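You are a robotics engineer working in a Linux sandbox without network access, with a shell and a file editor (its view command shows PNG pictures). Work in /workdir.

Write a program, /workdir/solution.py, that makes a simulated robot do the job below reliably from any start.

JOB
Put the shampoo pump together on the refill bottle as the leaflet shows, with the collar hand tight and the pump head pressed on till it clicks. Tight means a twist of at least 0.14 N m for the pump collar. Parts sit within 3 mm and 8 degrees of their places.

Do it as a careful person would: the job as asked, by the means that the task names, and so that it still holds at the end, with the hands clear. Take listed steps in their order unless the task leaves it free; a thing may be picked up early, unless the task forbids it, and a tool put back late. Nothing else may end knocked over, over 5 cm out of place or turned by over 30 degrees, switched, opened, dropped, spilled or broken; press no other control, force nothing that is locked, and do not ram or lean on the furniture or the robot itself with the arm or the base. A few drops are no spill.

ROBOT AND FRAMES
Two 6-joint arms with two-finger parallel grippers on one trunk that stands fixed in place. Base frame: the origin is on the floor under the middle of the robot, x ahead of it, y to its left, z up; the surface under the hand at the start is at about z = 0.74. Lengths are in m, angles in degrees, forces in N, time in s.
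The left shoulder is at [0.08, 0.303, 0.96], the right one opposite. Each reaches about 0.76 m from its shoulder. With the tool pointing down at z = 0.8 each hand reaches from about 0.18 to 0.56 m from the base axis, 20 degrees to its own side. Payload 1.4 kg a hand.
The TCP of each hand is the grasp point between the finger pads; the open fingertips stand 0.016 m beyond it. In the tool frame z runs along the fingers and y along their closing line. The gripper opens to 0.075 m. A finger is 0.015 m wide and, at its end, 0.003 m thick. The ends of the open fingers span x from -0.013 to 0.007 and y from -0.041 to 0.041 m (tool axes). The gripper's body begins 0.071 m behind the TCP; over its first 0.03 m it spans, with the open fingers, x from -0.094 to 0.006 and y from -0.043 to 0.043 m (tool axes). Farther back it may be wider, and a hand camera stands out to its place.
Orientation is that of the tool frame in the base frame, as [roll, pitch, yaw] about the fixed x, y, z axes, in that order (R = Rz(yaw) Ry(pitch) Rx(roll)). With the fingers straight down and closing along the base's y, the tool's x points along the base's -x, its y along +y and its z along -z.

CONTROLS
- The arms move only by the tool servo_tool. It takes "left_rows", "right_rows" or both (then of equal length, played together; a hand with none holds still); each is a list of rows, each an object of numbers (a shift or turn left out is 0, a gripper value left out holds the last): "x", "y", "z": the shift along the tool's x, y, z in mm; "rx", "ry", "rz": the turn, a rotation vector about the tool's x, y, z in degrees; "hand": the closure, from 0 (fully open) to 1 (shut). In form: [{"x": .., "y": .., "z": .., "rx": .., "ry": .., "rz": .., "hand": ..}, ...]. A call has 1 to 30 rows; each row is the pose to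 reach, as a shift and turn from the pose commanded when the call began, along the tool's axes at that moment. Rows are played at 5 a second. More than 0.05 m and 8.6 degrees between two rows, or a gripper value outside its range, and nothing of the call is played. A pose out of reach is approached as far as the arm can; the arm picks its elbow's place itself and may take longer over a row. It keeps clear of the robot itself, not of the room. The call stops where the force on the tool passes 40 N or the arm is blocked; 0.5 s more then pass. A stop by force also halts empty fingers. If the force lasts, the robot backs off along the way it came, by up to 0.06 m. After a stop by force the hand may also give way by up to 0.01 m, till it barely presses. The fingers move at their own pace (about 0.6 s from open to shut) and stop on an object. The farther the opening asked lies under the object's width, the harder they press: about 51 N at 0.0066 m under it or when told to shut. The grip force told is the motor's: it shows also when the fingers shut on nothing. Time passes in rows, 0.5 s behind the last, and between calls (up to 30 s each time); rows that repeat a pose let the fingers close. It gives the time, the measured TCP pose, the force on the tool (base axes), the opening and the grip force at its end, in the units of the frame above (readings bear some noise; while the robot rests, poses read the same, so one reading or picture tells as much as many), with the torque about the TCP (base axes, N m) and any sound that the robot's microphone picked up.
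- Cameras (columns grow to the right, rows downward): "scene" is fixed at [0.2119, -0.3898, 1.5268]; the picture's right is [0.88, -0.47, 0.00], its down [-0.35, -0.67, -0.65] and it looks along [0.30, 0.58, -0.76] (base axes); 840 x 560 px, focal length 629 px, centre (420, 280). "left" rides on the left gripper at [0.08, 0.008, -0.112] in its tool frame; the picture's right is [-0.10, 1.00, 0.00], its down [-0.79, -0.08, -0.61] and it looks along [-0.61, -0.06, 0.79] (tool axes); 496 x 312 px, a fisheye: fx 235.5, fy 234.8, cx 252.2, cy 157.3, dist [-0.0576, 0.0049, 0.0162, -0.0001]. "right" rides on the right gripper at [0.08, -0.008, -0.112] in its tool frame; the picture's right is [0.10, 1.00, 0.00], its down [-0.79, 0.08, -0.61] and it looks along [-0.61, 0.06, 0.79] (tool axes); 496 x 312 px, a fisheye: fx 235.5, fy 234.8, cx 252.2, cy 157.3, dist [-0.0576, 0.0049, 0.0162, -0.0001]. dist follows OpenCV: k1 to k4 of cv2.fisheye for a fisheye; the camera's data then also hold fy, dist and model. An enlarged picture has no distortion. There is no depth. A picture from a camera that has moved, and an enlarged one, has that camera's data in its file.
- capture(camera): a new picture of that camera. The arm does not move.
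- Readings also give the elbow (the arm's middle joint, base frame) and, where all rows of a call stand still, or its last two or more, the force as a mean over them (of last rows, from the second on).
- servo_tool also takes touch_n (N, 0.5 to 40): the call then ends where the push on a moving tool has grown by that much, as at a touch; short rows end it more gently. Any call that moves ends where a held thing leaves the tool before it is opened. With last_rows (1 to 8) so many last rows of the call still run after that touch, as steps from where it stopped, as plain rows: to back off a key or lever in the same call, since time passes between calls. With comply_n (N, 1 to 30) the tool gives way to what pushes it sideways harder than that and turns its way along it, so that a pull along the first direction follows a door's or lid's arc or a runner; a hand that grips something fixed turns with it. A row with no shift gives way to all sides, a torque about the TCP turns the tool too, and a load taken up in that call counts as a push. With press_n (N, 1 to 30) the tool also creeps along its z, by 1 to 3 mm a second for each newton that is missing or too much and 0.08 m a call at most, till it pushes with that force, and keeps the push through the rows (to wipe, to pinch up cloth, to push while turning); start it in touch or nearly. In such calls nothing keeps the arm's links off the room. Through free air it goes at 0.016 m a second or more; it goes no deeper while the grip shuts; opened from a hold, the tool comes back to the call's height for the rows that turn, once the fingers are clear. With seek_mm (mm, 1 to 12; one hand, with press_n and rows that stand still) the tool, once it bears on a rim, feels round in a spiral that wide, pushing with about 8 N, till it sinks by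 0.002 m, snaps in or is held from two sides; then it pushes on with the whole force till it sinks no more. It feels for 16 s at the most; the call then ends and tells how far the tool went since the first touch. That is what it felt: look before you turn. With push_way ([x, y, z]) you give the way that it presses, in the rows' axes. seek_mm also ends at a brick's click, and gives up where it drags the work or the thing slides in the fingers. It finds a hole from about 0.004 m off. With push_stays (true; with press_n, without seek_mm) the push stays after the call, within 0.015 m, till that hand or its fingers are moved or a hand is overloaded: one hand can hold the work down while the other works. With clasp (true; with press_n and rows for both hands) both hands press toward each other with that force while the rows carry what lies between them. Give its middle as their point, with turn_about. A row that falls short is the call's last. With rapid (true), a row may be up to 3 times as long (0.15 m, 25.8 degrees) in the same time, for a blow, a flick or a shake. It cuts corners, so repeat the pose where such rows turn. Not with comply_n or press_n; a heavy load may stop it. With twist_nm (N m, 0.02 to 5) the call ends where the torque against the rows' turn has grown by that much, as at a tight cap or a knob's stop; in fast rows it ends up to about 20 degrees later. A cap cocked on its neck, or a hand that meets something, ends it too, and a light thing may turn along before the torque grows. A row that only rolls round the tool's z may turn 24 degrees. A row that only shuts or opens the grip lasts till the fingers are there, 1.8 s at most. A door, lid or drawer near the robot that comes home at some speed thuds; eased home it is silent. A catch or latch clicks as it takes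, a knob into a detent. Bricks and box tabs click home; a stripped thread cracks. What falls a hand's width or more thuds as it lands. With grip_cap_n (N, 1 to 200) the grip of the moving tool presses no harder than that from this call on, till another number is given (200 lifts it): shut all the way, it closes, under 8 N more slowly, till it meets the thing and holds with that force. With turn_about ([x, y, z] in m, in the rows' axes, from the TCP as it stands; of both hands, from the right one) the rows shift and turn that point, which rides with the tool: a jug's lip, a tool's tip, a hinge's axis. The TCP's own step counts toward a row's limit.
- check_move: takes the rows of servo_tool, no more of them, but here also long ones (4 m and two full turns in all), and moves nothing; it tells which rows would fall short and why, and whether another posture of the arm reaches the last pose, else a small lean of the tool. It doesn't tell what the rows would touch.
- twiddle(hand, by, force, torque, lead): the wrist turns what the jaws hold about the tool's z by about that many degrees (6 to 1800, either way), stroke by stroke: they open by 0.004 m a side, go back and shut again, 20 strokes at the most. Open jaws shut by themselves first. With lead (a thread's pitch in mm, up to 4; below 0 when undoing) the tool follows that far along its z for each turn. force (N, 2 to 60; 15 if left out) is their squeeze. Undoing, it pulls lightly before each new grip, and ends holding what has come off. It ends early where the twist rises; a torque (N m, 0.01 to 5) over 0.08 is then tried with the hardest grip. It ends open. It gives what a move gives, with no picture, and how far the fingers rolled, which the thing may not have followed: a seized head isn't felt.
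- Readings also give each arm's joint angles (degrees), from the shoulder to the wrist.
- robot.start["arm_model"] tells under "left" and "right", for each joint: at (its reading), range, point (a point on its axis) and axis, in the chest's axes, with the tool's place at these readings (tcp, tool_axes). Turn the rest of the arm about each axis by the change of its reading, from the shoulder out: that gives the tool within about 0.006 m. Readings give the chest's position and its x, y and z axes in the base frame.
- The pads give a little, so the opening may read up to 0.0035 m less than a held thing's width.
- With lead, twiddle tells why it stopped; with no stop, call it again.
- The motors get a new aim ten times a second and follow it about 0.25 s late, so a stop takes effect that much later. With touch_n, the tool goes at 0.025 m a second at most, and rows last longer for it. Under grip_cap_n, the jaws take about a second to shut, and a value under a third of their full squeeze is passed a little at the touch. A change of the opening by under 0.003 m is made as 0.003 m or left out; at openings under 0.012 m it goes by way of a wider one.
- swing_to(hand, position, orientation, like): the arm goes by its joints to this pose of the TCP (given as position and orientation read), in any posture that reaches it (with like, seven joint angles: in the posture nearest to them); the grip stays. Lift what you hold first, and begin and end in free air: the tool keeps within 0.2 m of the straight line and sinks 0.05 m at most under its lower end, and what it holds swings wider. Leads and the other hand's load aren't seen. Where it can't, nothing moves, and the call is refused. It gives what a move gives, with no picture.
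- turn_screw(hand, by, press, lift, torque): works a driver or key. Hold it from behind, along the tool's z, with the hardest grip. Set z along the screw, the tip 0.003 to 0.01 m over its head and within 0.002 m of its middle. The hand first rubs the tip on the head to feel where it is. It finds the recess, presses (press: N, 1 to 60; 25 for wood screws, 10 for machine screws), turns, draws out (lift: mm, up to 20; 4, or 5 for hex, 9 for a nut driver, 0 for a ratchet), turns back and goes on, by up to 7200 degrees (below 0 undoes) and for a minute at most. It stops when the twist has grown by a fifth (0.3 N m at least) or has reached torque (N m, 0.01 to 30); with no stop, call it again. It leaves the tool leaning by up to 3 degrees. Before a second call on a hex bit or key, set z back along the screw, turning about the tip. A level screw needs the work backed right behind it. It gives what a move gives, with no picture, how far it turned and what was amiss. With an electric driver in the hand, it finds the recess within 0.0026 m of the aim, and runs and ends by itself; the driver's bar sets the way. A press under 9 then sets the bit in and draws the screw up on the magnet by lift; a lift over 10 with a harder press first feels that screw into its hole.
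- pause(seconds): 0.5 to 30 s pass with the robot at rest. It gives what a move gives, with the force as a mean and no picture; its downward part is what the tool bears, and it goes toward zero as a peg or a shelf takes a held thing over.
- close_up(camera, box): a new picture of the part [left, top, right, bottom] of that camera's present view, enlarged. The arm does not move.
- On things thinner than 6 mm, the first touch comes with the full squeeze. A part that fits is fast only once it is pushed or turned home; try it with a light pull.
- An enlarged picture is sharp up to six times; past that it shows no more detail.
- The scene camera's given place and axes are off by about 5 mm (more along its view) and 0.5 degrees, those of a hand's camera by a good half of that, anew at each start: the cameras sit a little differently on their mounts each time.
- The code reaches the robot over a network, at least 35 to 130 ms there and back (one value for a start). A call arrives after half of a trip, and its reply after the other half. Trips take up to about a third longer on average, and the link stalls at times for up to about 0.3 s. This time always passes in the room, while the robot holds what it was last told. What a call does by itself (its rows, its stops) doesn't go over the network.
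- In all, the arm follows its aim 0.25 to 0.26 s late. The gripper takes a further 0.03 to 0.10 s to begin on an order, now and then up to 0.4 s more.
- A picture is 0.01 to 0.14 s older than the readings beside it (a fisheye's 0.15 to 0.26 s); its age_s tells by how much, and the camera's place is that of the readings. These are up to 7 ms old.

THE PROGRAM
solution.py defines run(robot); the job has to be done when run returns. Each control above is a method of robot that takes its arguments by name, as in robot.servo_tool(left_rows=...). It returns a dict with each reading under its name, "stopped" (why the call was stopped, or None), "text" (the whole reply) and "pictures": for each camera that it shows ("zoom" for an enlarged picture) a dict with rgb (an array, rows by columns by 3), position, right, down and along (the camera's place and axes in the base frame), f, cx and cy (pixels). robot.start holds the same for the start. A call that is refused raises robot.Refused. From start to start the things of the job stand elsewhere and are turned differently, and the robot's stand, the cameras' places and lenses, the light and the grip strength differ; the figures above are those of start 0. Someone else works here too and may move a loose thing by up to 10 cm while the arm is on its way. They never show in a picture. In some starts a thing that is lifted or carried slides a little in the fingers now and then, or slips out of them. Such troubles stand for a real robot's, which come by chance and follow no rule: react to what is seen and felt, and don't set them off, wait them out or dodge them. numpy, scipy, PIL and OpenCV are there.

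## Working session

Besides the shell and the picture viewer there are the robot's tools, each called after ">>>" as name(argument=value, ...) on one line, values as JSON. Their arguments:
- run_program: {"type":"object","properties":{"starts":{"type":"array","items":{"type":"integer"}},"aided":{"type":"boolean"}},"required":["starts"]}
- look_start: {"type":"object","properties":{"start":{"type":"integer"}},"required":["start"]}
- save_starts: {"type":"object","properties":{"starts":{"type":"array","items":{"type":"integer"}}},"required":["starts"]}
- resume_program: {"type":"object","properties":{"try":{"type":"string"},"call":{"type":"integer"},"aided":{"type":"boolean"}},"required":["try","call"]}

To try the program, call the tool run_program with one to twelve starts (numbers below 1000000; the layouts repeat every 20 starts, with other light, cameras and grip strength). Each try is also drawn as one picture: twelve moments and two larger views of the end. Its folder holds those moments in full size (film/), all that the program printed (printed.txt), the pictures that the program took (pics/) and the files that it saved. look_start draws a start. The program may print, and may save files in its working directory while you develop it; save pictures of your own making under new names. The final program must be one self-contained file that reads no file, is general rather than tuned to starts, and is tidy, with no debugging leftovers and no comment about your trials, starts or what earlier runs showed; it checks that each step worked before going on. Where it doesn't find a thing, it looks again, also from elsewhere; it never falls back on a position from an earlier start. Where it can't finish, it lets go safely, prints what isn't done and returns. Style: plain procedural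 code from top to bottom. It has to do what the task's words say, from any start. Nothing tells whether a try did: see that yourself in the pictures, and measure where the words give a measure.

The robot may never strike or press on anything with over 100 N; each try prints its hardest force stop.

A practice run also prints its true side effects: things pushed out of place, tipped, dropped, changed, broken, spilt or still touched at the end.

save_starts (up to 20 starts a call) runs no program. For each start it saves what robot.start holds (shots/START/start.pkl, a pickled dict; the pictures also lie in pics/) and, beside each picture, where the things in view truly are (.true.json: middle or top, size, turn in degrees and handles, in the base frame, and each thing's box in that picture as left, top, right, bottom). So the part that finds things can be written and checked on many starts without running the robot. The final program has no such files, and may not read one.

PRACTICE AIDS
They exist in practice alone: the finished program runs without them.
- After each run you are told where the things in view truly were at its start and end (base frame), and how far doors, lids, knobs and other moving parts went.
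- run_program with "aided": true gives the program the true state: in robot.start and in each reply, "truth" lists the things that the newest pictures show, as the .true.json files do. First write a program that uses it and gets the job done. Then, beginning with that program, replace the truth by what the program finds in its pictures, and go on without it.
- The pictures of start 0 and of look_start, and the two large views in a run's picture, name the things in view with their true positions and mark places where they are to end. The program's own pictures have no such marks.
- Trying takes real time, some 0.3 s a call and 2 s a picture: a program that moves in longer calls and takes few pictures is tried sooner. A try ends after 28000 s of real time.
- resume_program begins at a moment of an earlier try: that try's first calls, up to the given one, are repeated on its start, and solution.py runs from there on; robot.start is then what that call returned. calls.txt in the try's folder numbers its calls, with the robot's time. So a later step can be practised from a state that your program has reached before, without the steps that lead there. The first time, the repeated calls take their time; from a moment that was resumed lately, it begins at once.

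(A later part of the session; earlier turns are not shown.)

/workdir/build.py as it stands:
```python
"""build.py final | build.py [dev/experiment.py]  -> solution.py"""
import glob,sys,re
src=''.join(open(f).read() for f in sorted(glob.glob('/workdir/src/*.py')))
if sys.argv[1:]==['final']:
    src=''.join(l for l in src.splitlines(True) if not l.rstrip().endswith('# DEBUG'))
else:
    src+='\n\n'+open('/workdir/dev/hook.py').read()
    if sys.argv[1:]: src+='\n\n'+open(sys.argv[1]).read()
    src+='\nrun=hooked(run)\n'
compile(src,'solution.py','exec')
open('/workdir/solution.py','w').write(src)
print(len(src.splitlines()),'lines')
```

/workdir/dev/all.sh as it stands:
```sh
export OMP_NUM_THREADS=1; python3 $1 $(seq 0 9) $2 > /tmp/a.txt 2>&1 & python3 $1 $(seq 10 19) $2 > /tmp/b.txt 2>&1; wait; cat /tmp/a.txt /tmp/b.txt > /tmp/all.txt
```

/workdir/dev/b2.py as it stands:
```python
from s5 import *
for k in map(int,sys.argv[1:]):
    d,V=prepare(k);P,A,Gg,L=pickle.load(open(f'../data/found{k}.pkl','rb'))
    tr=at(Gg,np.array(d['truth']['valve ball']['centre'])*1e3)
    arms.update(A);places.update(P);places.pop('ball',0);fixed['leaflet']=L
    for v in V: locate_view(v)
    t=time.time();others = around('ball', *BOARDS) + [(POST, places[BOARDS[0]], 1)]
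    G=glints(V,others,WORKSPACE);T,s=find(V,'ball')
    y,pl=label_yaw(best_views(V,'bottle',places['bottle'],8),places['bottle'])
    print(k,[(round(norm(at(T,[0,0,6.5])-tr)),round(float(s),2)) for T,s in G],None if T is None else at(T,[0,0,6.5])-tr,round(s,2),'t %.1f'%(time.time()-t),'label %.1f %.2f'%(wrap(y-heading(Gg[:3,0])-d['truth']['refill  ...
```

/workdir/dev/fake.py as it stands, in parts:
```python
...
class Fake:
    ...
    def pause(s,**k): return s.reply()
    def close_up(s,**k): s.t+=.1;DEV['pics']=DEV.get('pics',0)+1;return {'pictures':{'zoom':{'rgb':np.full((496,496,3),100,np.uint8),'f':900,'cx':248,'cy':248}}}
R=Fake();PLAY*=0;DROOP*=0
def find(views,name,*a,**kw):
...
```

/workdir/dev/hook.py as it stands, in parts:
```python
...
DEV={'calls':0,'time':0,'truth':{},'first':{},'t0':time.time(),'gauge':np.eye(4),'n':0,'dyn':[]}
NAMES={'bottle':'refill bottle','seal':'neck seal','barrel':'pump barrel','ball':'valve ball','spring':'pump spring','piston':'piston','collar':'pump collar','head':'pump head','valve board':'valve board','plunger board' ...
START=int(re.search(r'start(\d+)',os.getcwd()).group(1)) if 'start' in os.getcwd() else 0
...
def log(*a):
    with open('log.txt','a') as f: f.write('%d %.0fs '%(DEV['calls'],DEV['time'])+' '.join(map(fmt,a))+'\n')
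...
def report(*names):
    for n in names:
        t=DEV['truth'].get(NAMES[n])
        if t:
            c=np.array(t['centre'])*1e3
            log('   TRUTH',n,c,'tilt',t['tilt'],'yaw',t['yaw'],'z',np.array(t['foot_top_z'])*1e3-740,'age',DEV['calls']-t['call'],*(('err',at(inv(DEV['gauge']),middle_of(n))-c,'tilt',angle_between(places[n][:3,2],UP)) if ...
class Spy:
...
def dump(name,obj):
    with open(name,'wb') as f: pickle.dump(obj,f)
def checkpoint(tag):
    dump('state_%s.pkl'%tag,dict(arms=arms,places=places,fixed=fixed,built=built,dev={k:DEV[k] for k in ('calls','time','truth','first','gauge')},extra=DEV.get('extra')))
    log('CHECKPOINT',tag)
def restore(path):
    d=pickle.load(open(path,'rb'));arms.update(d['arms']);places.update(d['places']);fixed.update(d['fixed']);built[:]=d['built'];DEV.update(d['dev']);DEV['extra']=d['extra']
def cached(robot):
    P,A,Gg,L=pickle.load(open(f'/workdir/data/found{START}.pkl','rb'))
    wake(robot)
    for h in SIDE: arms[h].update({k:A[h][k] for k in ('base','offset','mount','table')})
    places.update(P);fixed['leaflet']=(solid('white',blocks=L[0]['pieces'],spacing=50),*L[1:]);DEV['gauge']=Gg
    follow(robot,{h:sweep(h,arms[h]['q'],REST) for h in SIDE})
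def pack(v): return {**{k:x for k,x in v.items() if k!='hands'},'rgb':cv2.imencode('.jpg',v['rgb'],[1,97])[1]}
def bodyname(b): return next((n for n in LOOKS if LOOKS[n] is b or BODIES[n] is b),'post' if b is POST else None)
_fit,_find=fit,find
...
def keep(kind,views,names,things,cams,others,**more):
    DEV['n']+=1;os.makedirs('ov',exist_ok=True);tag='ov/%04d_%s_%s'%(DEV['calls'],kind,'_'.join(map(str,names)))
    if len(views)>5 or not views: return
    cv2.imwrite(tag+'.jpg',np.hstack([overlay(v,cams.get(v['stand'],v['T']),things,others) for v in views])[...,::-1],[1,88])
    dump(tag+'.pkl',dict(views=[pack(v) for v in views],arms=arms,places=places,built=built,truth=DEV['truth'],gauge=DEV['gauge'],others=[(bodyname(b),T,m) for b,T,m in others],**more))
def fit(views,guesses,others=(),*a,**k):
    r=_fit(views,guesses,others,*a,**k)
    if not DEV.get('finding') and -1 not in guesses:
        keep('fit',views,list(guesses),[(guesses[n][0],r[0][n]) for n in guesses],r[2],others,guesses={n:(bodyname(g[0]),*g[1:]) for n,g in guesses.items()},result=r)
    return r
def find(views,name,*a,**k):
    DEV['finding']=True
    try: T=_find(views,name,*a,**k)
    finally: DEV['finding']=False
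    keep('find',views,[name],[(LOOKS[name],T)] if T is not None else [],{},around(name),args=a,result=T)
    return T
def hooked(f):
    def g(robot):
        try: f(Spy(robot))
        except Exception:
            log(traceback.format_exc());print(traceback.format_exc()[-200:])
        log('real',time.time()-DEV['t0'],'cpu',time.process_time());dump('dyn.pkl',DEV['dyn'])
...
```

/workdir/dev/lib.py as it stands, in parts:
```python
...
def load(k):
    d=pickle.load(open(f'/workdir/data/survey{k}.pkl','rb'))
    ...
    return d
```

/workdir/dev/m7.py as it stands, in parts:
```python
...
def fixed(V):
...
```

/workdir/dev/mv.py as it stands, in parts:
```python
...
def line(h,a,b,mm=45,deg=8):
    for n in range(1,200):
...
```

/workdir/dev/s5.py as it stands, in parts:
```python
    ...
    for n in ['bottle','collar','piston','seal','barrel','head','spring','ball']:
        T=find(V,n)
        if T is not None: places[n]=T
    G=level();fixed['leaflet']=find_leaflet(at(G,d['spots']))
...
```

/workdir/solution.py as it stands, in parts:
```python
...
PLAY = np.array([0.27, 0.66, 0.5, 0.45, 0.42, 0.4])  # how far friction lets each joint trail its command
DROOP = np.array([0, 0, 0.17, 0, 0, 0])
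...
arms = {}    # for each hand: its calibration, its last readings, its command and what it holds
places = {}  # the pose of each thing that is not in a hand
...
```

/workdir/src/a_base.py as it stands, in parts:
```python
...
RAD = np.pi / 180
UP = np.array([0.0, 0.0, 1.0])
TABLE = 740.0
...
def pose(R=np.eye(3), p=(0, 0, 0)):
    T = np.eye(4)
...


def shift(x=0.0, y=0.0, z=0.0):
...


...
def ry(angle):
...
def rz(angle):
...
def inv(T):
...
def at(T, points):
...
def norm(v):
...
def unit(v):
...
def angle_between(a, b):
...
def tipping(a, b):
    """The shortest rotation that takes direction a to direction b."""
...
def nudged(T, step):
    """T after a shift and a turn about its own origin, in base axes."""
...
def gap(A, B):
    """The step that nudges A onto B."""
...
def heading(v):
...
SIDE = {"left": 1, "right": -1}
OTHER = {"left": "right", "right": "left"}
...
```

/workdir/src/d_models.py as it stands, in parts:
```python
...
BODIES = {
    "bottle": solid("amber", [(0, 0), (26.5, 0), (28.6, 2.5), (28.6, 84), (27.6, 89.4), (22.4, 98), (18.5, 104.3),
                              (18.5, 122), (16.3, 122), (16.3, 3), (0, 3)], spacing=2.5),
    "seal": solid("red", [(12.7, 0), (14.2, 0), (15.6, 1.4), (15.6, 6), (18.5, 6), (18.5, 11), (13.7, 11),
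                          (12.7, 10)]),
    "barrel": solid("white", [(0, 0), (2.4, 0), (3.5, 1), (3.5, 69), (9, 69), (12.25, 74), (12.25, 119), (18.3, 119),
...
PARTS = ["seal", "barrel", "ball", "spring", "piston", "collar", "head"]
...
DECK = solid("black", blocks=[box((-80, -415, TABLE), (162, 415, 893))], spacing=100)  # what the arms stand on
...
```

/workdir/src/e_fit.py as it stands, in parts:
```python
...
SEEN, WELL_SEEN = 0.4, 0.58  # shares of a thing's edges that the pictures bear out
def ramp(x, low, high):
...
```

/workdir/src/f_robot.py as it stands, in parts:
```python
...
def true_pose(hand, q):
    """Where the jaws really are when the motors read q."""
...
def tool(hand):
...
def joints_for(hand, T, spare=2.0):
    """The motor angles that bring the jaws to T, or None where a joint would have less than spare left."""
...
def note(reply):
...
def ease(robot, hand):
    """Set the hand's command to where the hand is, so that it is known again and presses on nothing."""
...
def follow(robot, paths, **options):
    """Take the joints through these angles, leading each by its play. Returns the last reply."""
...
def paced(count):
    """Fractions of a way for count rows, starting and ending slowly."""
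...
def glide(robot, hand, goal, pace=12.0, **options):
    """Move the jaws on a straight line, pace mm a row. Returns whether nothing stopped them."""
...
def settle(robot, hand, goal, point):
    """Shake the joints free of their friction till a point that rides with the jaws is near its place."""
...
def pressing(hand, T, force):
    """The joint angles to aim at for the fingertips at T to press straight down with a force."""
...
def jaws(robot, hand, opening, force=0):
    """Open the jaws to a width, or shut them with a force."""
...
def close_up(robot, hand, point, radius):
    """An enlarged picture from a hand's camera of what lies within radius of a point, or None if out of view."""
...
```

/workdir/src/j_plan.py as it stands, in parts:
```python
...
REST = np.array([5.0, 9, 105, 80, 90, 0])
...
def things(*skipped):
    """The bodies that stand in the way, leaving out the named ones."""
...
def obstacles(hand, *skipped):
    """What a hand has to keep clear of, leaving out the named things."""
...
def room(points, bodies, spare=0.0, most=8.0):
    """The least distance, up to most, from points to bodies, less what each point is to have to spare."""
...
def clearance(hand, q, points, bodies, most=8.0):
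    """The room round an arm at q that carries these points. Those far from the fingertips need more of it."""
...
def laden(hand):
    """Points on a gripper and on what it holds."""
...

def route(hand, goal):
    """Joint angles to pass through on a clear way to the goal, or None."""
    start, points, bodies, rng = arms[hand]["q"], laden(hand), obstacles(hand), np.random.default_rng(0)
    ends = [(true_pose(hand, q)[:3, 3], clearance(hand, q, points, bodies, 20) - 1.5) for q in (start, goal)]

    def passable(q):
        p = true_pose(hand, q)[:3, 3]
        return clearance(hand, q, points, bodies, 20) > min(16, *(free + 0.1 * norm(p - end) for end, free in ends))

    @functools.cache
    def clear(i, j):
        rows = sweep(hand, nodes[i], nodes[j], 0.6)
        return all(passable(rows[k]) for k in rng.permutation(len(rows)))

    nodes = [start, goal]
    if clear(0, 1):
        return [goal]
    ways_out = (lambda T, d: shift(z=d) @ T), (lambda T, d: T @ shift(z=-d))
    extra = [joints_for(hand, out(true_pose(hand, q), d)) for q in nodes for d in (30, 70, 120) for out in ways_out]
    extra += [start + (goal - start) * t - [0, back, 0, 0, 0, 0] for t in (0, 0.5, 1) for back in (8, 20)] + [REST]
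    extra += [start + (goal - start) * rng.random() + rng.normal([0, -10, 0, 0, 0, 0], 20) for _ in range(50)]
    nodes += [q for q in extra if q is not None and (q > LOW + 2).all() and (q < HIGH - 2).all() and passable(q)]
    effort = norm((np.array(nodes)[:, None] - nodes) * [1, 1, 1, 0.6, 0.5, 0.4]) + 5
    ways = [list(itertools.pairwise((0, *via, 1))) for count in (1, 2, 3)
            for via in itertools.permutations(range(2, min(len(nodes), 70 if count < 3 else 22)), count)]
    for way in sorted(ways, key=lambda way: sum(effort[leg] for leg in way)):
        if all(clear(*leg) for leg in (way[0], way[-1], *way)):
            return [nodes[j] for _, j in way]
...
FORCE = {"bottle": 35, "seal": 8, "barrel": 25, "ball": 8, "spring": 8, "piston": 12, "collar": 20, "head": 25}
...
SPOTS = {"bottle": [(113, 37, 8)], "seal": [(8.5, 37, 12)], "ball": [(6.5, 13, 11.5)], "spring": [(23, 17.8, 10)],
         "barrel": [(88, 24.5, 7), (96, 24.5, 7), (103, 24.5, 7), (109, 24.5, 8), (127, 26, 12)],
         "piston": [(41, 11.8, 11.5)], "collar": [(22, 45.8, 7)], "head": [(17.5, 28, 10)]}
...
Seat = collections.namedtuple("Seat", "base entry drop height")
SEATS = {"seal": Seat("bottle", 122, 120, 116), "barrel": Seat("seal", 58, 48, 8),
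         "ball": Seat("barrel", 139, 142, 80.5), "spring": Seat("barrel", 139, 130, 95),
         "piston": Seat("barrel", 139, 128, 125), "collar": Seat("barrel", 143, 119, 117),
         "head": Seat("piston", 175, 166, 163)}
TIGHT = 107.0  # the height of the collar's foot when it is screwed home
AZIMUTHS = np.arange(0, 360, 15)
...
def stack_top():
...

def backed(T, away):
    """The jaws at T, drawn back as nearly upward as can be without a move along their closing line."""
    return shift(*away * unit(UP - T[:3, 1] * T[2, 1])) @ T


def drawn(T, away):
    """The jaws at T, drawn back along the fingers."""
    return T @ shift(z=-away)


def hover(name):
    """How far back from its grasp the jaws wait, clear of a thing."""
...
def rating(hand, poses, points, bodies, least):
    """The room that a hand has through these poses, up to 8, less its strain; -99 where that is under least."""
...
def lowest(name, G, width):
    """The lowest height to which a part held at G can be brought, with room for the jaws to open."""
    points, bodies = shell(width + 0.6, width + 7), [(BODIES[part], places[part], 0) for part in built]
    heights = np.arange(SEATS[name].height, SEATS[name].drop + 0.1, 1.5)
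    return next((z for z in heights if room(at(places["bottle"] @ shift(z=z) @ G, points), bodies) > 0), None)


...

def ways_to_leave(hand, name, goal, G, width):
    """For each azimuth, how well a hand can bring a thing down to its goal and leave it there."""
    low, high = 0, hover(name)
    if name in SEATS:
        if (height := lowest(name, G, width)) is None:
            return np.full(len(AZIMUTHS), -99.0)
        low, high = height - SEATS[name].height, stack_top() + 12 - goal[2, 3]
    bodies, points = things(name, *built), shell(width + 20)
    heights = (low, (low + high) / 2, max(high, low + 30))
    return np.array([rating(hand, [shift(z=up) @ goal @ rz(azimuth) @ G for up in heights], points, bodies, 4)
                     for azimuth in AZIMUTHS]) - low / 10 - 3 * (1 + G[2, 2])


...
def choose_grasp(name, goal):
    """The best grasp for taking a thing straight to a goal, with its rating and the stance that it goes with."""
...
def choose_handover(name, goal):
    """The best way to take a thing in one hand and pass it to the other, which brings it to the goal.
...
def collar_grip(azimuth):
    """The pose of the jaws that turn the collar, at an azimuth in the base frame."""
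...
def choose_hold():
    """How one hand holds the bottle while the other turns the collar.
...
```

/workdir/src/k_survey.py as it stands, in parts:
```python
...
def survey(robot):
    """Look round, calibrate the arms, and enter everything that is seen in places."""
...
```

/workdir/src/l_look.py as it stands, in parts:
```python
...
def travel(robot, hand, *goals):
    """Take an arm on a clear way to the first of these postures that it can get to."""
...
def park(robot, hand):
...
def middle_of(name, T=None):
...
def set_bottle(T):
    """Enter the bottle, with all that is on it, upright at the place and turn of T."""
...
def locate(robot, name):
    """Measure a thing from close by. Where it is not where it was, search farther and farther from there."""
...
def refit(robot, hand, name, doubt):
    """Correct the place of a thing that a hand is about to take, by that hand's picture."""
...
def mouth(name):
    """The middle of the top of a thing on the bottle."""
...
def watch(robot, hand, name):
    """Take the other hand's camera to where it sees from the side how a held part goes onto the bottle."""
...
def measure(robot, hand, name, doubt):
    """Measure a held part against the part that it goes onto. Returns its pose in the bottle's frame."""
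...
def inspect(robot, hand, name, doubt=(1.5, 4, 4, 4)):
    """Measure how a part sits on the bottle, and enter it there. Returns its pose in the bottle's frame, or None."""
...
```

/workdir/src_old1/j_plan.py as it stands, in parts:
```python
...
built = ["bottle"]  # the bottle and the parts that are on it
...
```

```bash
cd /workdir && python3 - <<'E'
def edit(f,pairs):
    s=open(f).read()
    for a,b in pairs:
        assert s.count(a)==1,(f,a,s.count(a))
        s=s.replace(a,b)
    open(f,'w').write(s)
edit('src/j_plan.py',[
('''SEATS = {"seal": Seat("bottle", 122, 120, 116), "barrel": Seat("seal", 58, 48, 8),
         "ball": Seat("barrel", 139, 142, 80.5), "spring": Seat("barrel", 139, 130, 95),
         "piston": Seat("barrel", 139, 128, 125), "collar": Seat("barrel", 143, 119, 117),
         "head": Seat("piston", 175, 166, 163)}''','''SEATS = {"seal": Seat("bottle", 122, 119.5, 116), "barrel": Seat("seal", 58, 52, 8),
         "ball": Seat("barrel", 139, 146, 80.5), "spring": Seat("barrel", 139, 133, 95),
         "piston": Seat("barrel", 139, 132, 125), "collar": Seat("barrel", 143, 120, 117),
         "head": Seat("piston", 175, 172, 163)}'''),
('''    heights = np.arange(SEATS[name].height, SEATS[name].drop + 0.1, 1.5)
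    return next((z for z in heights if room(at(places["bottle"] @ shift(z=z) @ G, points), bodies) > 0), None)''',
'''    heights = np.arange(SEATS[name].height, SEATS[name].drop + 15, 1.5)
    return next((z for z in heights if room(at(places["bottle"] @ shift(z=z) @ G, points), bodies) > -0.6), np.inf)'''),
('''        if (height := lowest(name, G, width)) is None:
            return np.full(len(AZIMUTHS), -99.0)
        low, high = height - SEATS[name].height, stack_top() + 12 - goal[2, 3]
''','''        low, high = height - SEATS[name].height, stack_top() + 12 - goal[2, 3]
'''),
('''def ways_to_leave(hand, name, goal, G, width):
    """For each azimuth, how well a hand can bring a thing down to its goal and leave it there."""
    low, high = 0, hover(name)
    if name in SEATS:
''','''def ways_to_leave(hand, name, goal, G, width, spare=2.9):
    """For each azimuth, how well a hand can bring a thing down to its goal and leave it there."""
    low, high = 0, hover(name)
    if name in SEATS:
        if (height := lowest(name, G, width)) > SEATS[name].drop - spare:
            return np.full(len(AZIMUTHS), -99.0)
'''),
('''    ways_out = (lambda T, d: shift(z=d) @ T), (lambda T, d: T @ shift(z=-d))
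    extra = [joints_for(hand, out(true_pose(hand, q), d)) for q in nodes for d in (30, 70, 120) for out in ways_out]
''','''    extra = [joints_for(hand, back(true_pose(hand, q), away))
             for q in nodes for away in (30, 70, 120) for back in (raised, drawn)]
'''),
('''def backed(T, away):
    """The jaws at T, drawn back as nearly upward as can be without a move along their closing line."""
    return shift(*away * unit(UP - T[:3, 1] * T[2, 1])) @ T


def drawn(T, away):
    """The jaws at T, drawn back along the fingers."""
    return T @ shift(z=-away)


''',''),
('''def route(hand, goal):''','''def raised(T, away):
    return shift(z=away) @ T


def drawn(T, away):
    """The jaws at T, drawn back along the fingers."""
    return T @ shift(z=-away)


def backed(T, away):
    """The jaws at T, drawn back as nearly upward as can be without a move along their closing line."""
    return shift(*away * unit(UP - T[:3, 1] * T[2, 1])) @ T


def route(hand, goal):'''),
])
E
cat > src/m_hands.py <<'E'


# ---------------------------------------------------------------- taking and placing things

def slide(robot, hand, goal, pace=10.0):
    if not glide(robot, hand, goal, pace):
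        raise RuntimeError(f"the {hand} hand was stopped short")


def gripping(hand):
    """Whether the jaws stand as wide as the thing that they were shut on."""
    return -5 < arms[hand]["opening"] - arms[hand]["width"] < 4


def check_grip(hand, name):
    if not gripping(hand):
        log("opening", arms[hand]["opening"], arms[hand]["width"])  # DEBUG
        raise RuntimeError(f"the {name} is not in the hand")


def reach(robot, name, grasp, doubt, back=backed):
    """Shut the jaws on a thing, looking at it on the way in."""
    hand = grasp.hand
    jaws(robot, hand, grasp.opening)
    travel(robot, hand, joints_for(hand, back(places[name] @ grasp.pose, hover(name))))
    for away in (hover(name) / 2, 0):
        refit(robot, hand, name, doubt)
        slide(robot, hand, back(places[name] @ grasp.pose, away), 6)
    log("at grasp", gap(tool(hand), places[name] @ grasp.pose))  # DEBUG
    jaws(robot, hand, 0, FORCE[name])
    log("gripped", arms[hand]["opening"], DEV["reply"][hand + "_finger_force"])  # DEBUG
    arms[hand]["width"] = grasp.width
    check_grip(hand, name)


def take(robot, name, grasp, doubt, back=backed):
    """Grasp a thing, and enter it in the hand, centred between the jaws."""
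    reach(robot, name, grasp, doubt, back)
    frame = inv(tool(grasp.hand))
    frame = shift(y=-at(frame @ places[name], grasp.pose[2, 3] * UP)[1]) @ frame
    arms[grasp.hand]["holds"] = {part: frame @ places.pop(part) for part in (built if name in built else [name])}


def release(robot, hand, play=22.0):
    """Open the jaws by so much, and enter what they held where it then is."""
    places.update({name: tool(hand) @ H for name, H in arms[hand]["holds"].items()})
    arms[hand]["holds"] = {}
    jaws(robot, hand, arms[hand]["opening"] + play)


def withdraw(robot, hand, back=backed):
    """Draw a hand back till it and its load are clear of everything, or as far as the arm reaches."""
    points, bodies = laden(hand), obstacles(hand)
    for away in range(45, 200, 15):
        q = joints_for(hand, back(tool(hand), away))
        if q is None or clearance(hand, q, points, bodies, 14) >= 14:
            break
    glide(robot, hand, back(tool(hand), away), 9)


def low_way(hand, goal):
    """Postures on the lowest clear way by which a hand can carry the bottle upright to goal, or None."""
    start, points = tool(hand), laden(hand)
    bodies = [(body, T, margin + 4) for body, T, margin in obstacles(hand)]
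    step = gap(start, goal)
    aside = unit(np.cross(UP, step[:3]))
    for lift, bow in itertools.product((10, 24, 45, 70, 100), (0, 20, -20, 45, -45, 75, -75)):
        poses = [shift(*UP * lift + aside * bow * np.sin(np.pi * t)) @ nudged(start, step * t) for t in paced(24)]
        path = [joints_for(hand, T) for T in poses]
        if all(q is not None and clearance(hand, q, points, bodies) > (3 if 3 <= i <= 20 else -2)
               for i, q in enumerate(path)):
            log("carry", lift, bow)  # DEBUG
            return [pressing(hand, T, -4) for T in [raised(start, lift * t) for t in paced(lift // 6 + 2)] + poses]
    return None


def stand_bottle(robot, hand):
    """Lower the held bottle onto the table and let go of it."""
    foot = at(tool(hand), arms[hand]["holds"]["bottle"][:3, 3])
    glide(robot, hand, raised(tool(hand), TABLE - 2 - foot[2]), 4)
    release(robot, hand)
    set_bottle(pose(places["bottle"], np.r_[middle_of("bottle")[:2], TABLE]))
    withdraw(robot, hand)


def bring_bottle(robot):
    """Stand the bottle on a free spot that both hands reach well, unless it is on one."""
    if "bottle" in unsure or "bottle" not in places:
        locate(robot, "bottle")
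    spots = [np.array([x, y, TABLE]) for y in (0, 20, -20, 45, -45) for x in (380, 362, 398)]
    if min(norm(spot - places["bottle"][:3, 3]) for spot in spots) < 15:
        return
    spot = max(spots, key=lambda spot: room(spot + BODIES["bottle"]["skin"], things(*built), 0, 12))
    goal = pose(places["bottle"], spot)
    for hand in SIDE:
        park(robot, hand)
    value, grasp, _ = choose_grasp("bottle", goal)
    if value < -50:
        raise RuntimeError("the bottle cannot be taken")
    take(robot, "bottle", grasp, (2, 0.7, 0.01, 0.01))
    way = low_way(grasp.hand, goal @ inv(arms[grasp.hand]["holds"]["bottle"]))
    if way is None or follow(robot, {grasp.hand: way})["stopped"]:
        raise RuntimeError("the bottle could not be carried")
    check_grip(grasp.hand, "bottle")
    stand_bottle(robot, grasp.hand)
    refit(robot, grasp.hand, "bottle", (3, 0.7, 0.01, 0.01))


def hand_over(robot, name, giver, meeting_pose, taking):
    """Hold a part out and pass it to the other hand."""
    travel(robot, giver, joints_for(giver, meeting_pose))
    check_grip(giver, name)
    places[name] = tool(giver) @ arms[giver]["holds"][name]
    refit(robot, giver, name, (2, 2, 4, 4))
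    take(robot, name, taking, (2.5, 2.5, 3, 3), drawn)
    arms[giver]["holds"] = {}
    release(robot, giver, 12)
    slide(robot, giver, drawn(tool(giver), 50), 8)


def fetch(robot, name):
    """Find a part and take it in a grasp in which it can be put on the bottle. Returns the hand."""
    if name in unsure or name not in places:
        locate(robot, name)
    for hand in SIDE:
        park(robot, hand)
    goal, taking = places["bottle"] @ shift(z=SEATS[name].height), None
    value, grasp, stance = choose_grasp(name, goal)
    log("grasp", name, value, grasp)  # DEBUG
    if value < -50:
        value, grasp, taking, stance, meeting_pose = choose_handover(name, goal)
        log("handover", value, grasp, taking, meeting_pose)  # DEBUG
    if value < -50:
        raise RuntimeError(f"the {name} cannot be taken")
    places[name] = stance
    take(robot, name, grasp, (2, 0.7, 0.01, 0.01) if name == "ball" else (2, 0.7, 2, 2))
    withdraw(robot, grasp.hand, raised)
    check_grip(grasp.hand, name)
    if taking:
        hand_over(robot, name, grasp.hand, meeting_pose, taking)
    return (taking or grasp).hand


def bring(robot, hand, name):
    """Carry a part over the bottle."""
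    park(robot, OTHER[hand])
    G, goal = inv(arms[hand]["holds"][name]), places["bottle"] @ shift(z=SEATS[name].height)
    ratings = ways_to_leave(hand, name, goal, G, arms[hand]["width"], -10)
    over = raised(goal, stack_top() + 12 - goal[2, 3])
    azimuths = [0] if name == "head" else [AZIMUTHS[k] for k in np.argsort(-ratings)[:4] if ratings[k] > -50]
    travel(robot, hand, *(joints_for(hand, over @ rz(azimuth) @ G, 0) for azimuth in azimuths))
    check_grip(hand, name)


def on_axis(hand, name, height):
    """The pose of the jaws that holds a part in line at a height over the bottle's foot.

    The collar has to find the piston, which may lean, before it finds the barrel.
    """
    H, centre = arms[hand]["holds"][name], mouth(SEATS[name].base)
    if name == "collar":
        centre += ramp(height, 134, 140) * (mouth("piston") - centre)
    R = (tool(hand) @ H)[:3, :3]
    R = places["bottle"] if name == "head" else tipping(R[:, 2], UP) @ R
    return pose(R, (*centre[:2], places["bottle"][2, 3] + height)) @ inv(H)


def leading_point(name):
    """The point on a part's axis at which its close fit begins."""
    return UP * (stack_top() - places["bottle"][2, 3] - SEATS[name].entry)


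def line_up(robot, hand, name, height, within):
    """Bring a held part in line at this height, measuring till it is within so many mm."""
    for turn in range(7):
        check_grip(hand, name)
        measure(robot, hand, name, 0.5 if turn else 1)
        goal, point = on_axis(hand, name, height), at(arms[hand]["holds"][name], leading_point(name))
        miss, tilt = at(goal, point) - at(tool(hand), point), norm(gap(tool(hand), goal)[3:])
        log("  miss", miss, tilt)  # DEBUG
        if norm(miss[:2]) < within + 0.2 * turn and abs(miss[2]) < 5 and tilt < 2.5:
            return
        slide(robot, hand, goal, 5)
        if within < 2:
            settle(robot, hand, goal, point)
    raise RuntimeError(f"the {name} could not be lined up")


def lower(robot, hand, name, end, pace):
    """Lower a held part in line to a height."""
    start = at(tool(hand), arms[hand]["holds"][name][:3, 3])[2] - places["bottle"][2, 3]
    heights = start + (end - start) * paced(int(abs(end - start) / pace) + 2)
    path = [joints_for(hand, on_axis(hand, name, height), -1) for height in heights]
    if any(q is None for q in path) or follow(robot, {hand: path})["stopped"]:
        raise RuntimeError(f"the {name} could not be lowered")
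    check_grip(hand, name)


def insert(robot, hand, name):
    """Line a held part up and lower it into its place, again and again till it is seen to be in."""
    seat = SEATS[name]
    watch(robot, hand, name)
    if leading_point(name)[2] > 5:
        line_up(robot, hand, name, seat.entry + leading_point(name)[2] + 12, 3.5)
        lower(robot, hand, name, seat.entry + 9, 5)
    for _ in range(5):
        line_up(robot, hand, name, seat.entry + 9, 2 if name in ("ball", "barrel") else 1)
        end = min(lowest(name, inv(arms[hand]["holds"][name]), arms[hand]["width"]), seat.drop - 3)
        lower(robot, hand, name, end - 2.5 * (end < seat.height + 1), 2.5)
        T = measure(robot, hand, name, 0.8)
        off = norm((at(places["bottle"] @ T, leading_point(name)) - mouth(seat.base))[:2])
        log("  lowered to", end, T, "off", off, DEV["reply"][hand + "_force"]), report(name, "bottle")  # DEBUG
        if T[2, 3] < seat.drop and off < 3.5 and angle_between(T[:3, 2], UP) < 8:
            return
        slide(robot, hand, raised(tool(hand), seat.entry + 9 - T[2, 3]), 5)
    raise RuntimeError(f"the {name} does not go in")


def seated(robot, hand, name):
    """Whether a part that has been let go sits in its place. The ball and the spring sink out of sight."""
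    nominal = places["bottle"] @ shift(z=SEATS[name].height)
    if name in ("ball", "spring"):
        T = inspect(robot, hand, name) if name == "spring" else None
        good = "thud" not in "".join(sounds) and (T is None or T[2, 3] < SEATS[name].height + 15)
    else:
        left_at, places[name] = places[name], nominal
        if (T := inspect(robot, hand, name)) is None:
            places[name] = left_at
            T = inspect(robot, hand, name, (2, 8, 6, 6))
        good = T is not None and T[2, 3] < SEATS[name].height + 3 and T[2, 2] > np.cos((12 if name == "piston" else 6) * RAD)
    if good and name in PARTS[:4]:
        places[name] = places["bottle"] @ shift(z=SEATS[name].height)
    if not good and T is None:
        lose(name)
    report(name, "bottle")  # DEBUG
    return good


def lose(name):
    """Enter a thing that has fallen as lying somewhere below where it was."""
    places[name] = raised(places[name], TABLE - at(places[name], BODIES[name]["skin"])[:, 2].min())
    unsure.add(name)
E
cat > src/n_job.py <<'E'


# ---------------------------------------------------------------- the job

def mount(robot, name):
    """Put a part on the bottle."""
    hand = next((hand for hand in SIDE if name in arms[hand]["holds"]), None) or fetch(robot, name)
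    bring(robot, hand, name)
    sounds.clear()
    try:
        insert(robot, hand, name)
    except RuntimeError:
        if gripping(hand):
            raise
    if name == "head":
        press_head(robot, hand)
    release(robot, hand)
    note(robot.pause(seconds=0.5))
    withdraw(robot, hand)
    if not seated(robot, hand, name):
        raise RuntimeError(f"the {name} is not in its place")
    built.append(name)


def swivel(hand, start, end, force=0.0):
    """Postures that take the jaws round the collar from one azimuth to another."""
    steps = paced(int(abs(end - start) / 5.5) + 1)
    return [pressing(hand, collar_grip(start + (end - start) * t), force) for t in steps]


def stroke(robot, hand, start, end):
    """Turn the collar by one stroke. Returns whether its twist rose."""
    jaws(robot, hand, 0, FORCE["collar"])
    arms[hand]["width"] = SPOTS["collar"][0][1]
    check_grip(hand, "collar")
    reply = follow(robot, {hand: swivel(hand, start, end, 4)}, twist_nm=0.2)
    log("stroke", reply["stopped"], reply[hand + "_wrist_torque"], reply[hand + "_force"])  # DEBUG
    if not reply["stopped"]:
        ease(robot, hand)
    jaws(robot, hand, 62)
    return bool(reply["stopped"])


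def tighten(robot):
    """Hold the bottle with one hand and screw the collar tight with the other."""
    for hand in SIDE:
        park(robot, hand)
    value, grasp, start, end = choose_hold()
    log("hold", value, grasp, start, end)  # DEBUG
    if value < -50:
        raise RuntimeError("the bottle cannot be held")
    holder, hand = grasp.hand, OTHER[grasp.hand]
    reach(robot, "bottle", grasp, (2, 0.7, 0.01, 0.01))
    ease(robot, holder)
    jaws(robot, hand, 62)
    travel(robot, hand, joints_for(hand, raised(collar_grip(start), 55)))
    stops = 0
    for _ in range(int(2000 / (start - end)) + 4):
        T = inspect(robot, hand, "collar", (1.5, 2, 1, 1))
        report("collar", "bottle")  # DEBUG
        if T is None:
            raise RuntimeError("the collar is not where it was")
        if stops >= 2 and T[2, 3] < TIGHT + 2:
            break
        slide(robot, hand, collar_grip(start), 6)
        stops = stops + 1 if stroke(robot, hand, start, end) else 0
        follow(robot, {hand: swivel(hand, start - (start - heading(-tool(hand)[:3, 0]) + 20) % 360 + 20, start)})
    else:
        raise RuntimeError("the collar does not get tight")
    places["piston"] = places["bottle"] @ shift(z=SEATS["piston"].height)
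    withdraw(robot, hand)
    park(robot, hand)
    release(robot, holder)
    withdraw(robot, holder)


def press_head(robot, hand):
    """Press the held head down till it clicks."""
    jaws(robot, hand, 0, 50)
    for force in range(5, 36, 5):
        height = at(tool(hand), arms[hand]["holds"]["head"][:3, 3])[2] - places["bottle"][2, 3]
        reply = follow(robot, {hand: [pressing(hand, on_axis(hand, "head", height), force)] * 2})
        log("press", force, height, reply[hand + "_force"], arms[hand]["opening"], sounds[-1])  # DEBUG
        close_up(robot, hand, mouth("collar"), 60), report("head", "piston", "bottle")  # DEBUG
        if "click" in "".join(sounds):
            break
    ease(robot, hand)


def clear_hands(robot):
    """Stand a held bottle down, open hands that carry nothing, and draw both arms back."""
    for hand in SIDE:
        ease(robot, hand)
    for hand, arm in sorted(arms.items(), key=lambda item: -tool(item[0])[2, 3]):
        if arm["holds"] and not gripping(hand):
            fallen = next(iter(arm["holds"]))
            release(robot, hand)
            set_bottle(pose(places[fallen], np.r_[places[fallen][:2, 3], TABLE])) if fallen == "bottle" else lose(fallen)
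        elif "bottle" in arm["holds"]:
            stand_bottle(robot, hand)
        elif arm["shut"] and not arm["holds"]:
            release(robot, hand, 14)
        if abs(arm["q"] - REST).max() > 5:
            withdraw(robot, hand, raised if arm["holds"] else backed)
            park(robot, hand)


def attempt(robot, step, *names):
    """Carry out a step. After a mishap, draw back, look afresh and try again."""
    for turn in range(5):
        try:
            if turn:
                unsure.update(["bottle", *names])
                clear_hands(robot)
                bring_bottle(robot)
            return step(robot, *names)
        except (RuntimeError, robot.Refused) as error:
            problem = str(error)
            log("PROBLEM", problem)  # DEBUG
    raise RuntimeError(problem)


def put_down(robot, hand):
    """Lay what a hand holds on a free patch of the table."""
    points, bodies = laden(hand), obstacles(hand)
    for x, y, yaw in itertools.product((330, 280, 380), (150, 220, 290), range(0, 360, 45)):
        T = shift(x, SIDE[hand] * y) @ rz(yaw) @ ry(180)
        T = raised(T, TABLE + 1 - at(T, points)[:, 2].min())
        if rating(hand, [T, raised(T, 50)], points, bodies, 0) > -50:
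            travel(robot, hand, joints_for(hand, raised(T, 50)))
            glide(robot, hand, T, 5)
            release(robot, hand)
            return withdraw(robot, hand)


def run(robot):
    steps = [("move the bottle into reach", bring_bottle), *((f"put on the {name}", mount, name) for name in PARTS[:-1]),
             ("tighten the collar", tighten), ("read the label", read_label), ("put on the head", mount, "head")]
    try:
        survey(robot)
        while steps:
            attempt(robot, *steps[0][1:])
            checkpoint(steps[0][0].split()[-1])  # DEBUG
            steps.pop(0)
        print("The pump is assembled.")
    except (RuntimeError, robot.Refused) as problem:
        print(f"Stopped: {problem}. Not done:", "; ".join(step[0] for step in steps))
    try:
        clear_hands(robot)
        for hand in SIDE:
            if arms[hand]["holds"]:
                put_down(robot, hand)
    except (RuntimeError, robot.Refused) as problem:
        print(f"The hands could not be cleared: {problem}.")
E
cd dev && bash all.sh s5.py; cat /tmp/all.txt | tail -5
```

```text
                              ~~~~~~~^^^^^^^^^^^^^^^^^^^^^^^^^^^^^^^^^
  File "/workdir/src/i_find.py", line 17, in covered
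    if at(inv(view["T"]) @ T, piece)[:, 2].max() > 10:
          ~~~~~~~~~~~~~~~^~~
ValueError: setting an array element with a sequence. The requested array has an inhomogeneous shape after 1 dimensions. The detected shape was (2,) + inhomogeneous part.
```

```bash
cd /workdir/dev && python3 - <<'E'
s=open('s5.py').read()
s=s.replace("""        T=find(V,n)
        if T is not None: places[n]=T""","""        T,sup=find(V,n)
        if sup>SEEN: places[n]=T""")
open('s5.py','w').write(s)
s=open('b2.py').read()
s+="""    P['ball']=T;pickle.dump((P,A,Gg,L),open(f'../data/found{k}.pkl','wb'))
"""
open('b2.py','w').write(s)
s=open('hook.py').read()
s=s.replace("""    try: T=_find(views,name,*a,**k)""","""    try: T,sup=_find(views,name,*a,**k)""").replace("""args=a,result=T)
    return T""","""args=a,result=T)
    log('found',name,T,sup)
    return T,sup""")
s=s.replace("DEV['gauge']=Gg\n","DEV['gauge']=Gg\n    fixed['deck']=(DECK,np.eye(4),1.0)\n")
s=s.replace("built=built,dev=","built=built,unsure=unsure,dev=").replace("built[:]=d['built'];DEV","built[:]=d['built'];unsure.update(d['unsure']);DEV")
# keep only the final result of a multi-start fit
s=s.replace("""def fit(views,guesses,others=(),*a,**k):
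    r=_fit(views,guesses,others,*a,**k)
    if not DEV.get('finding') and -1 not in guesses:
        keep(""","""_fit_hard=fit_hard
def fit_hard(views,guesses,others,*a,**k):
    r=_fit_hard(views,guesses,others,*a,**k)
    if 1:
        keep(""")
s+='''
def gauge():
    names=[n for n in places if NAMES[n] in DEV['truth']]
    A=np.array([np.array(DEV['truth'][NAMES[n]]['centre'])*1e3 for n in names]);B=np.array([middle_of(n) for n in names])
    ok=norm(A-B)<25;a=A[ok]-A[ok].mean(0);b=B[ok]-B[ok].mean(0);yaw=np.degrees(np.arctan2((a[:,0]*b[:,1]-a[:,1]*b[:,0]).sum(),(a[:,:2]*b[:,:2]).sum()))
    DEV['gauge']=shift(*B[ok].mean(0)[:2])@rz(yaw)@shift(*-A[ok].mean(0)[:2]);log('survey errors',dict(zip(names,at(inv(DEV['gauge']),B)-A)),'unsure',unsure)
_survey=survey
def survey(robot):
    _survey(robot)
    if DEV['truth']: gauge()
    checkpoint('survey')
'''
open('hook.py','w').write(s)
s=open('fake.py').read()
a=s.index('R=Fake()')
s=s[:a]+'''R=Fake();PLAY*=0;DROOP*=0;SHAKE*=0;STIFFNESS*=1e3
def find(views,name,*a,**kw): return places[name],1.
def fit(views,g,*a,**kw): return {n:x[1] for n,x in g.items()},{n:1. for n in g},{}
def fit_hard(views,g,others,name,*a):
    r=fit(views,g)
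    if name=='spring' and 'spring' in places and 'barrel' in g: r[1]['spring']=0
    return r
def label_yaw(v,T): return DEV['truth']['refill bottle']['yaw'],1
def report(*a): pass
def checkpoint(t): log('CHECK',t,'cpu',time.process_time())
def survey(robot):
    cached(robot)
    if START==4: places['barrel']=pickle.load(open('/workdir/data/bak/found4.pkl','rb'))[0]['barrel']
_reach,_stroke=reach,stroke
def reach(robot,name,grasp,*a,**kw): R.width=grasp.width;return _reach(robot,name,grasp,*a,**kw)
def stroke(robot,hand,a,b):
    R.width=45.8;_stroke(robot,hand,a,b);d=min((a-b)/120,places['collar'][2,3]-TABLE-TIGHT);places['collar']=raised(places['collar'],-d);return d<.1
_jaws=jaws
def jaws(robot,hand,o,f=0):
    if f and arms[hand]['holds']: R.width=arms[hand]['width']
    return _jaws(robot,hand,o,f)
run(R);print(k,'sim',R.t,'calls',DEV['calls'],'pics',DEV.get('pics'),'cpu',time.process_time(),flush=True)
'''
open('fake.py','w').write(s)
E
bash all.sh b2.py; cd .. && python3 build.py && time python3 dev/fake.py 0; grep -v -e miss -e measure -e refit -e inspect /tmp/fake_start0/log.txt | cut -c1-330
```

```text
2177 lines
Stopped: the right arm has no clear way. Not done: tighten the collar; read the label; put on the head
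0 sim 442.8999999999997 calls 252 pics 75 cpu 31.720387602
9 14s at grasp [ 0.04 -0.02  0.02 -0.   -0.01  0.  ]
10 15s gripped 37.00 0
10 15s carry 10 0
15 26s CHECK reach cpu 2.63
16 31s grasp seal 15.69 [left, <[-0.3 -1.  20.5] z[ 0.  0. -1.] y-105>, 37, 53.00]
22 40s at grasp [ 0.07 -0.01  0.03 -0.   -0.01  0.  ]
23 42s gripped 37.00 0
26 52s watch True 1 [ -0.11  43.54 103.89  49.8   16.37  45.02]
31 56s   lowered to 116.00 <[  0.    0.  113.5] z[-0. -0.  1.] y75> off 0.05 [0, 0, 0]
36 59s CHECK seal cpu 6.35
38 69s grasp barrel 7.95 [left, <[ 0.   3.7 94. ] z[-0.   -0.64 -0.77] y-90>, 24.50, 35.50]
44 79s at grasp [ 0.06  0.02  0.04  0.   -0.01  0.  ]
45 80s gripped 24.50 0
48 92s watch True 5 [ 5.05 42.83 81.49 72.19 29.76  4.94]
56 99s   lowered to 47.00 <[ 0.1  0.  47. ] z[-0. -0.  1.] y30> off 0.06 [0, 0, 0]
61 103s CHECK barrel cpu 9.23
64 114s grasp ball 7.58 [left, <[-1.  -0.3 18. ] z[ 0.  0. -1.] y-165>, 13, 29.00]
70 122s at grasp [ 0.07  0.03  0.03  0.   -0.01  0.  ]
71 123s gripped 13.00 0
75 138s watch True 5 [  7.59  42.23 111.06  15.08  16.55  74.75]
80 140s   lowered to 136.00 <[  0.   0. 136.] z[-0. -0.  1.] y120> off 0.05 [0, 0, 0]
83 143s CHECK ball cpu 12.49
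85 154s grasp spring 13.10 [left, <[-0.2 -0.7 33. ] z[ 0.04  0.17 -0.98] y75>, 17.80, 33.80]
91 165s at grasp [ 0.07  0.02  0.04  0.   -0.01  0.  ]
92 166s gripped 17.80 0
95 176s watch True 15 [ 20.09 -16.71 153.37 -10.79  57.17 -11.37]
100 180s   lowered to 120.50 <[  0.    0.  120.5] z[-0. -0.  1.] y90> off 0.05 [0, 0, 0]
105 183s CHECK spring cpu 15.71
107 191s grasp piston 15.94 [left, <[ 0.9  0.5 52.5] z[-0.15 -0.09 -0.98] y-150>, 11.80, 27.80]
113 200s at grasp [ 0.05 -0.03  0.04 -0.01 -0.01  0.  ]
114 202s gripped 11.80 0
117 210s watch True 16 [  3.34  31.15 100.27  53.94  20.96 -35.17]
122 214s   lowered to 125.00 <[  0.    0.  122.5] z[-0. -0.  1.] y-45> off 0.05 [0, 0, 0]
127 217s CHECK piston cpu 18.56
129 224s grasp collar 15.50 [right, <[ 2.4 -2.4 28.2] z[-0.24  0.24 -0.94] y-45>, 45.80, 61.80]
135 232s at grasp [ 0.07  0.03  0.05  0.01 -0.01  0.  ]
136 234s gripped 45.80 0
139 245s watch True 12 [ 3.19 47.04 93.47 78.21 18.77 93.24]
147 252s   lowered to 117.00 <[ -0.    0.  114.5] z[ 0. -0.  1.] y180> off 0.05 [0, 0, 0]
152 255s CHECK collar cpu 20.74
154 265s hold 10.67 [left, <[ 7.9 -2.3 83.7] z[-0.91  0.26 -0.31] y164>, 57.20, 75.00] 330.00 290.00
160 276s at grasp [ 0.04 -0.01  0.03 -0.   -0.01  0.  ]
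161 277s gripped 57.20 0
163 278s PROBLEM the right arm has no clear way
175 304s hold 10.67 [left, <[ 7.9 -2.3 83.7] z[-0.91  0.26 -0.31] y164>, 57.20, 75.00] 330.00 290.00
181 315s at grasp [ 0.04 -0.01  0.03 -0.   -0.01  0.  ]
182 316s gripped 57.20 0
184 317s PROBLEM the right arm has no clear way
196 343s hold 10.67 [left, <[ 7.9 -2.3 83.7] z[-0.91  0.26 -0.31] y164>, 57.20, 75.00] 330.00 290.00
202 354s at grasp [ 0.04 -0.01  0.03 -0.   -0.01  0.  ]
203 355s gripped 57.20 0
205 356s PROBLEM the right arm has no clear way
217 382s hold 10.67 [left, <[ 7.9 -2.3 83.7] z[-0.91  0.26 -0.31] y164>, 57.20, 75.00] 330.00 290.00
223 393s at grasp [ 0.04 -0.01  0.03 -0.   -0.01  0.  ]
224 394s gripped 57.20 0
226 395s PROBLEM the right arm has no clear way
238 421s hold 10.67 [left, <[ 7.9 -2.3 83.7] z[-0.91  0.26 -0.31] y164>, 57.20, 75.00] 330.00 290.00
244 432s at grasp [ 0.04 -0.01  0.03 -0.   -0.01  0.  ]
245 433s gripped 57.20 0
247 434s PROBLEM the right arm has no clear way
252 443s real 30.48 cpu 31.72
real	0m31.588s
user	0m31.666s
sys	0m0.147s
```

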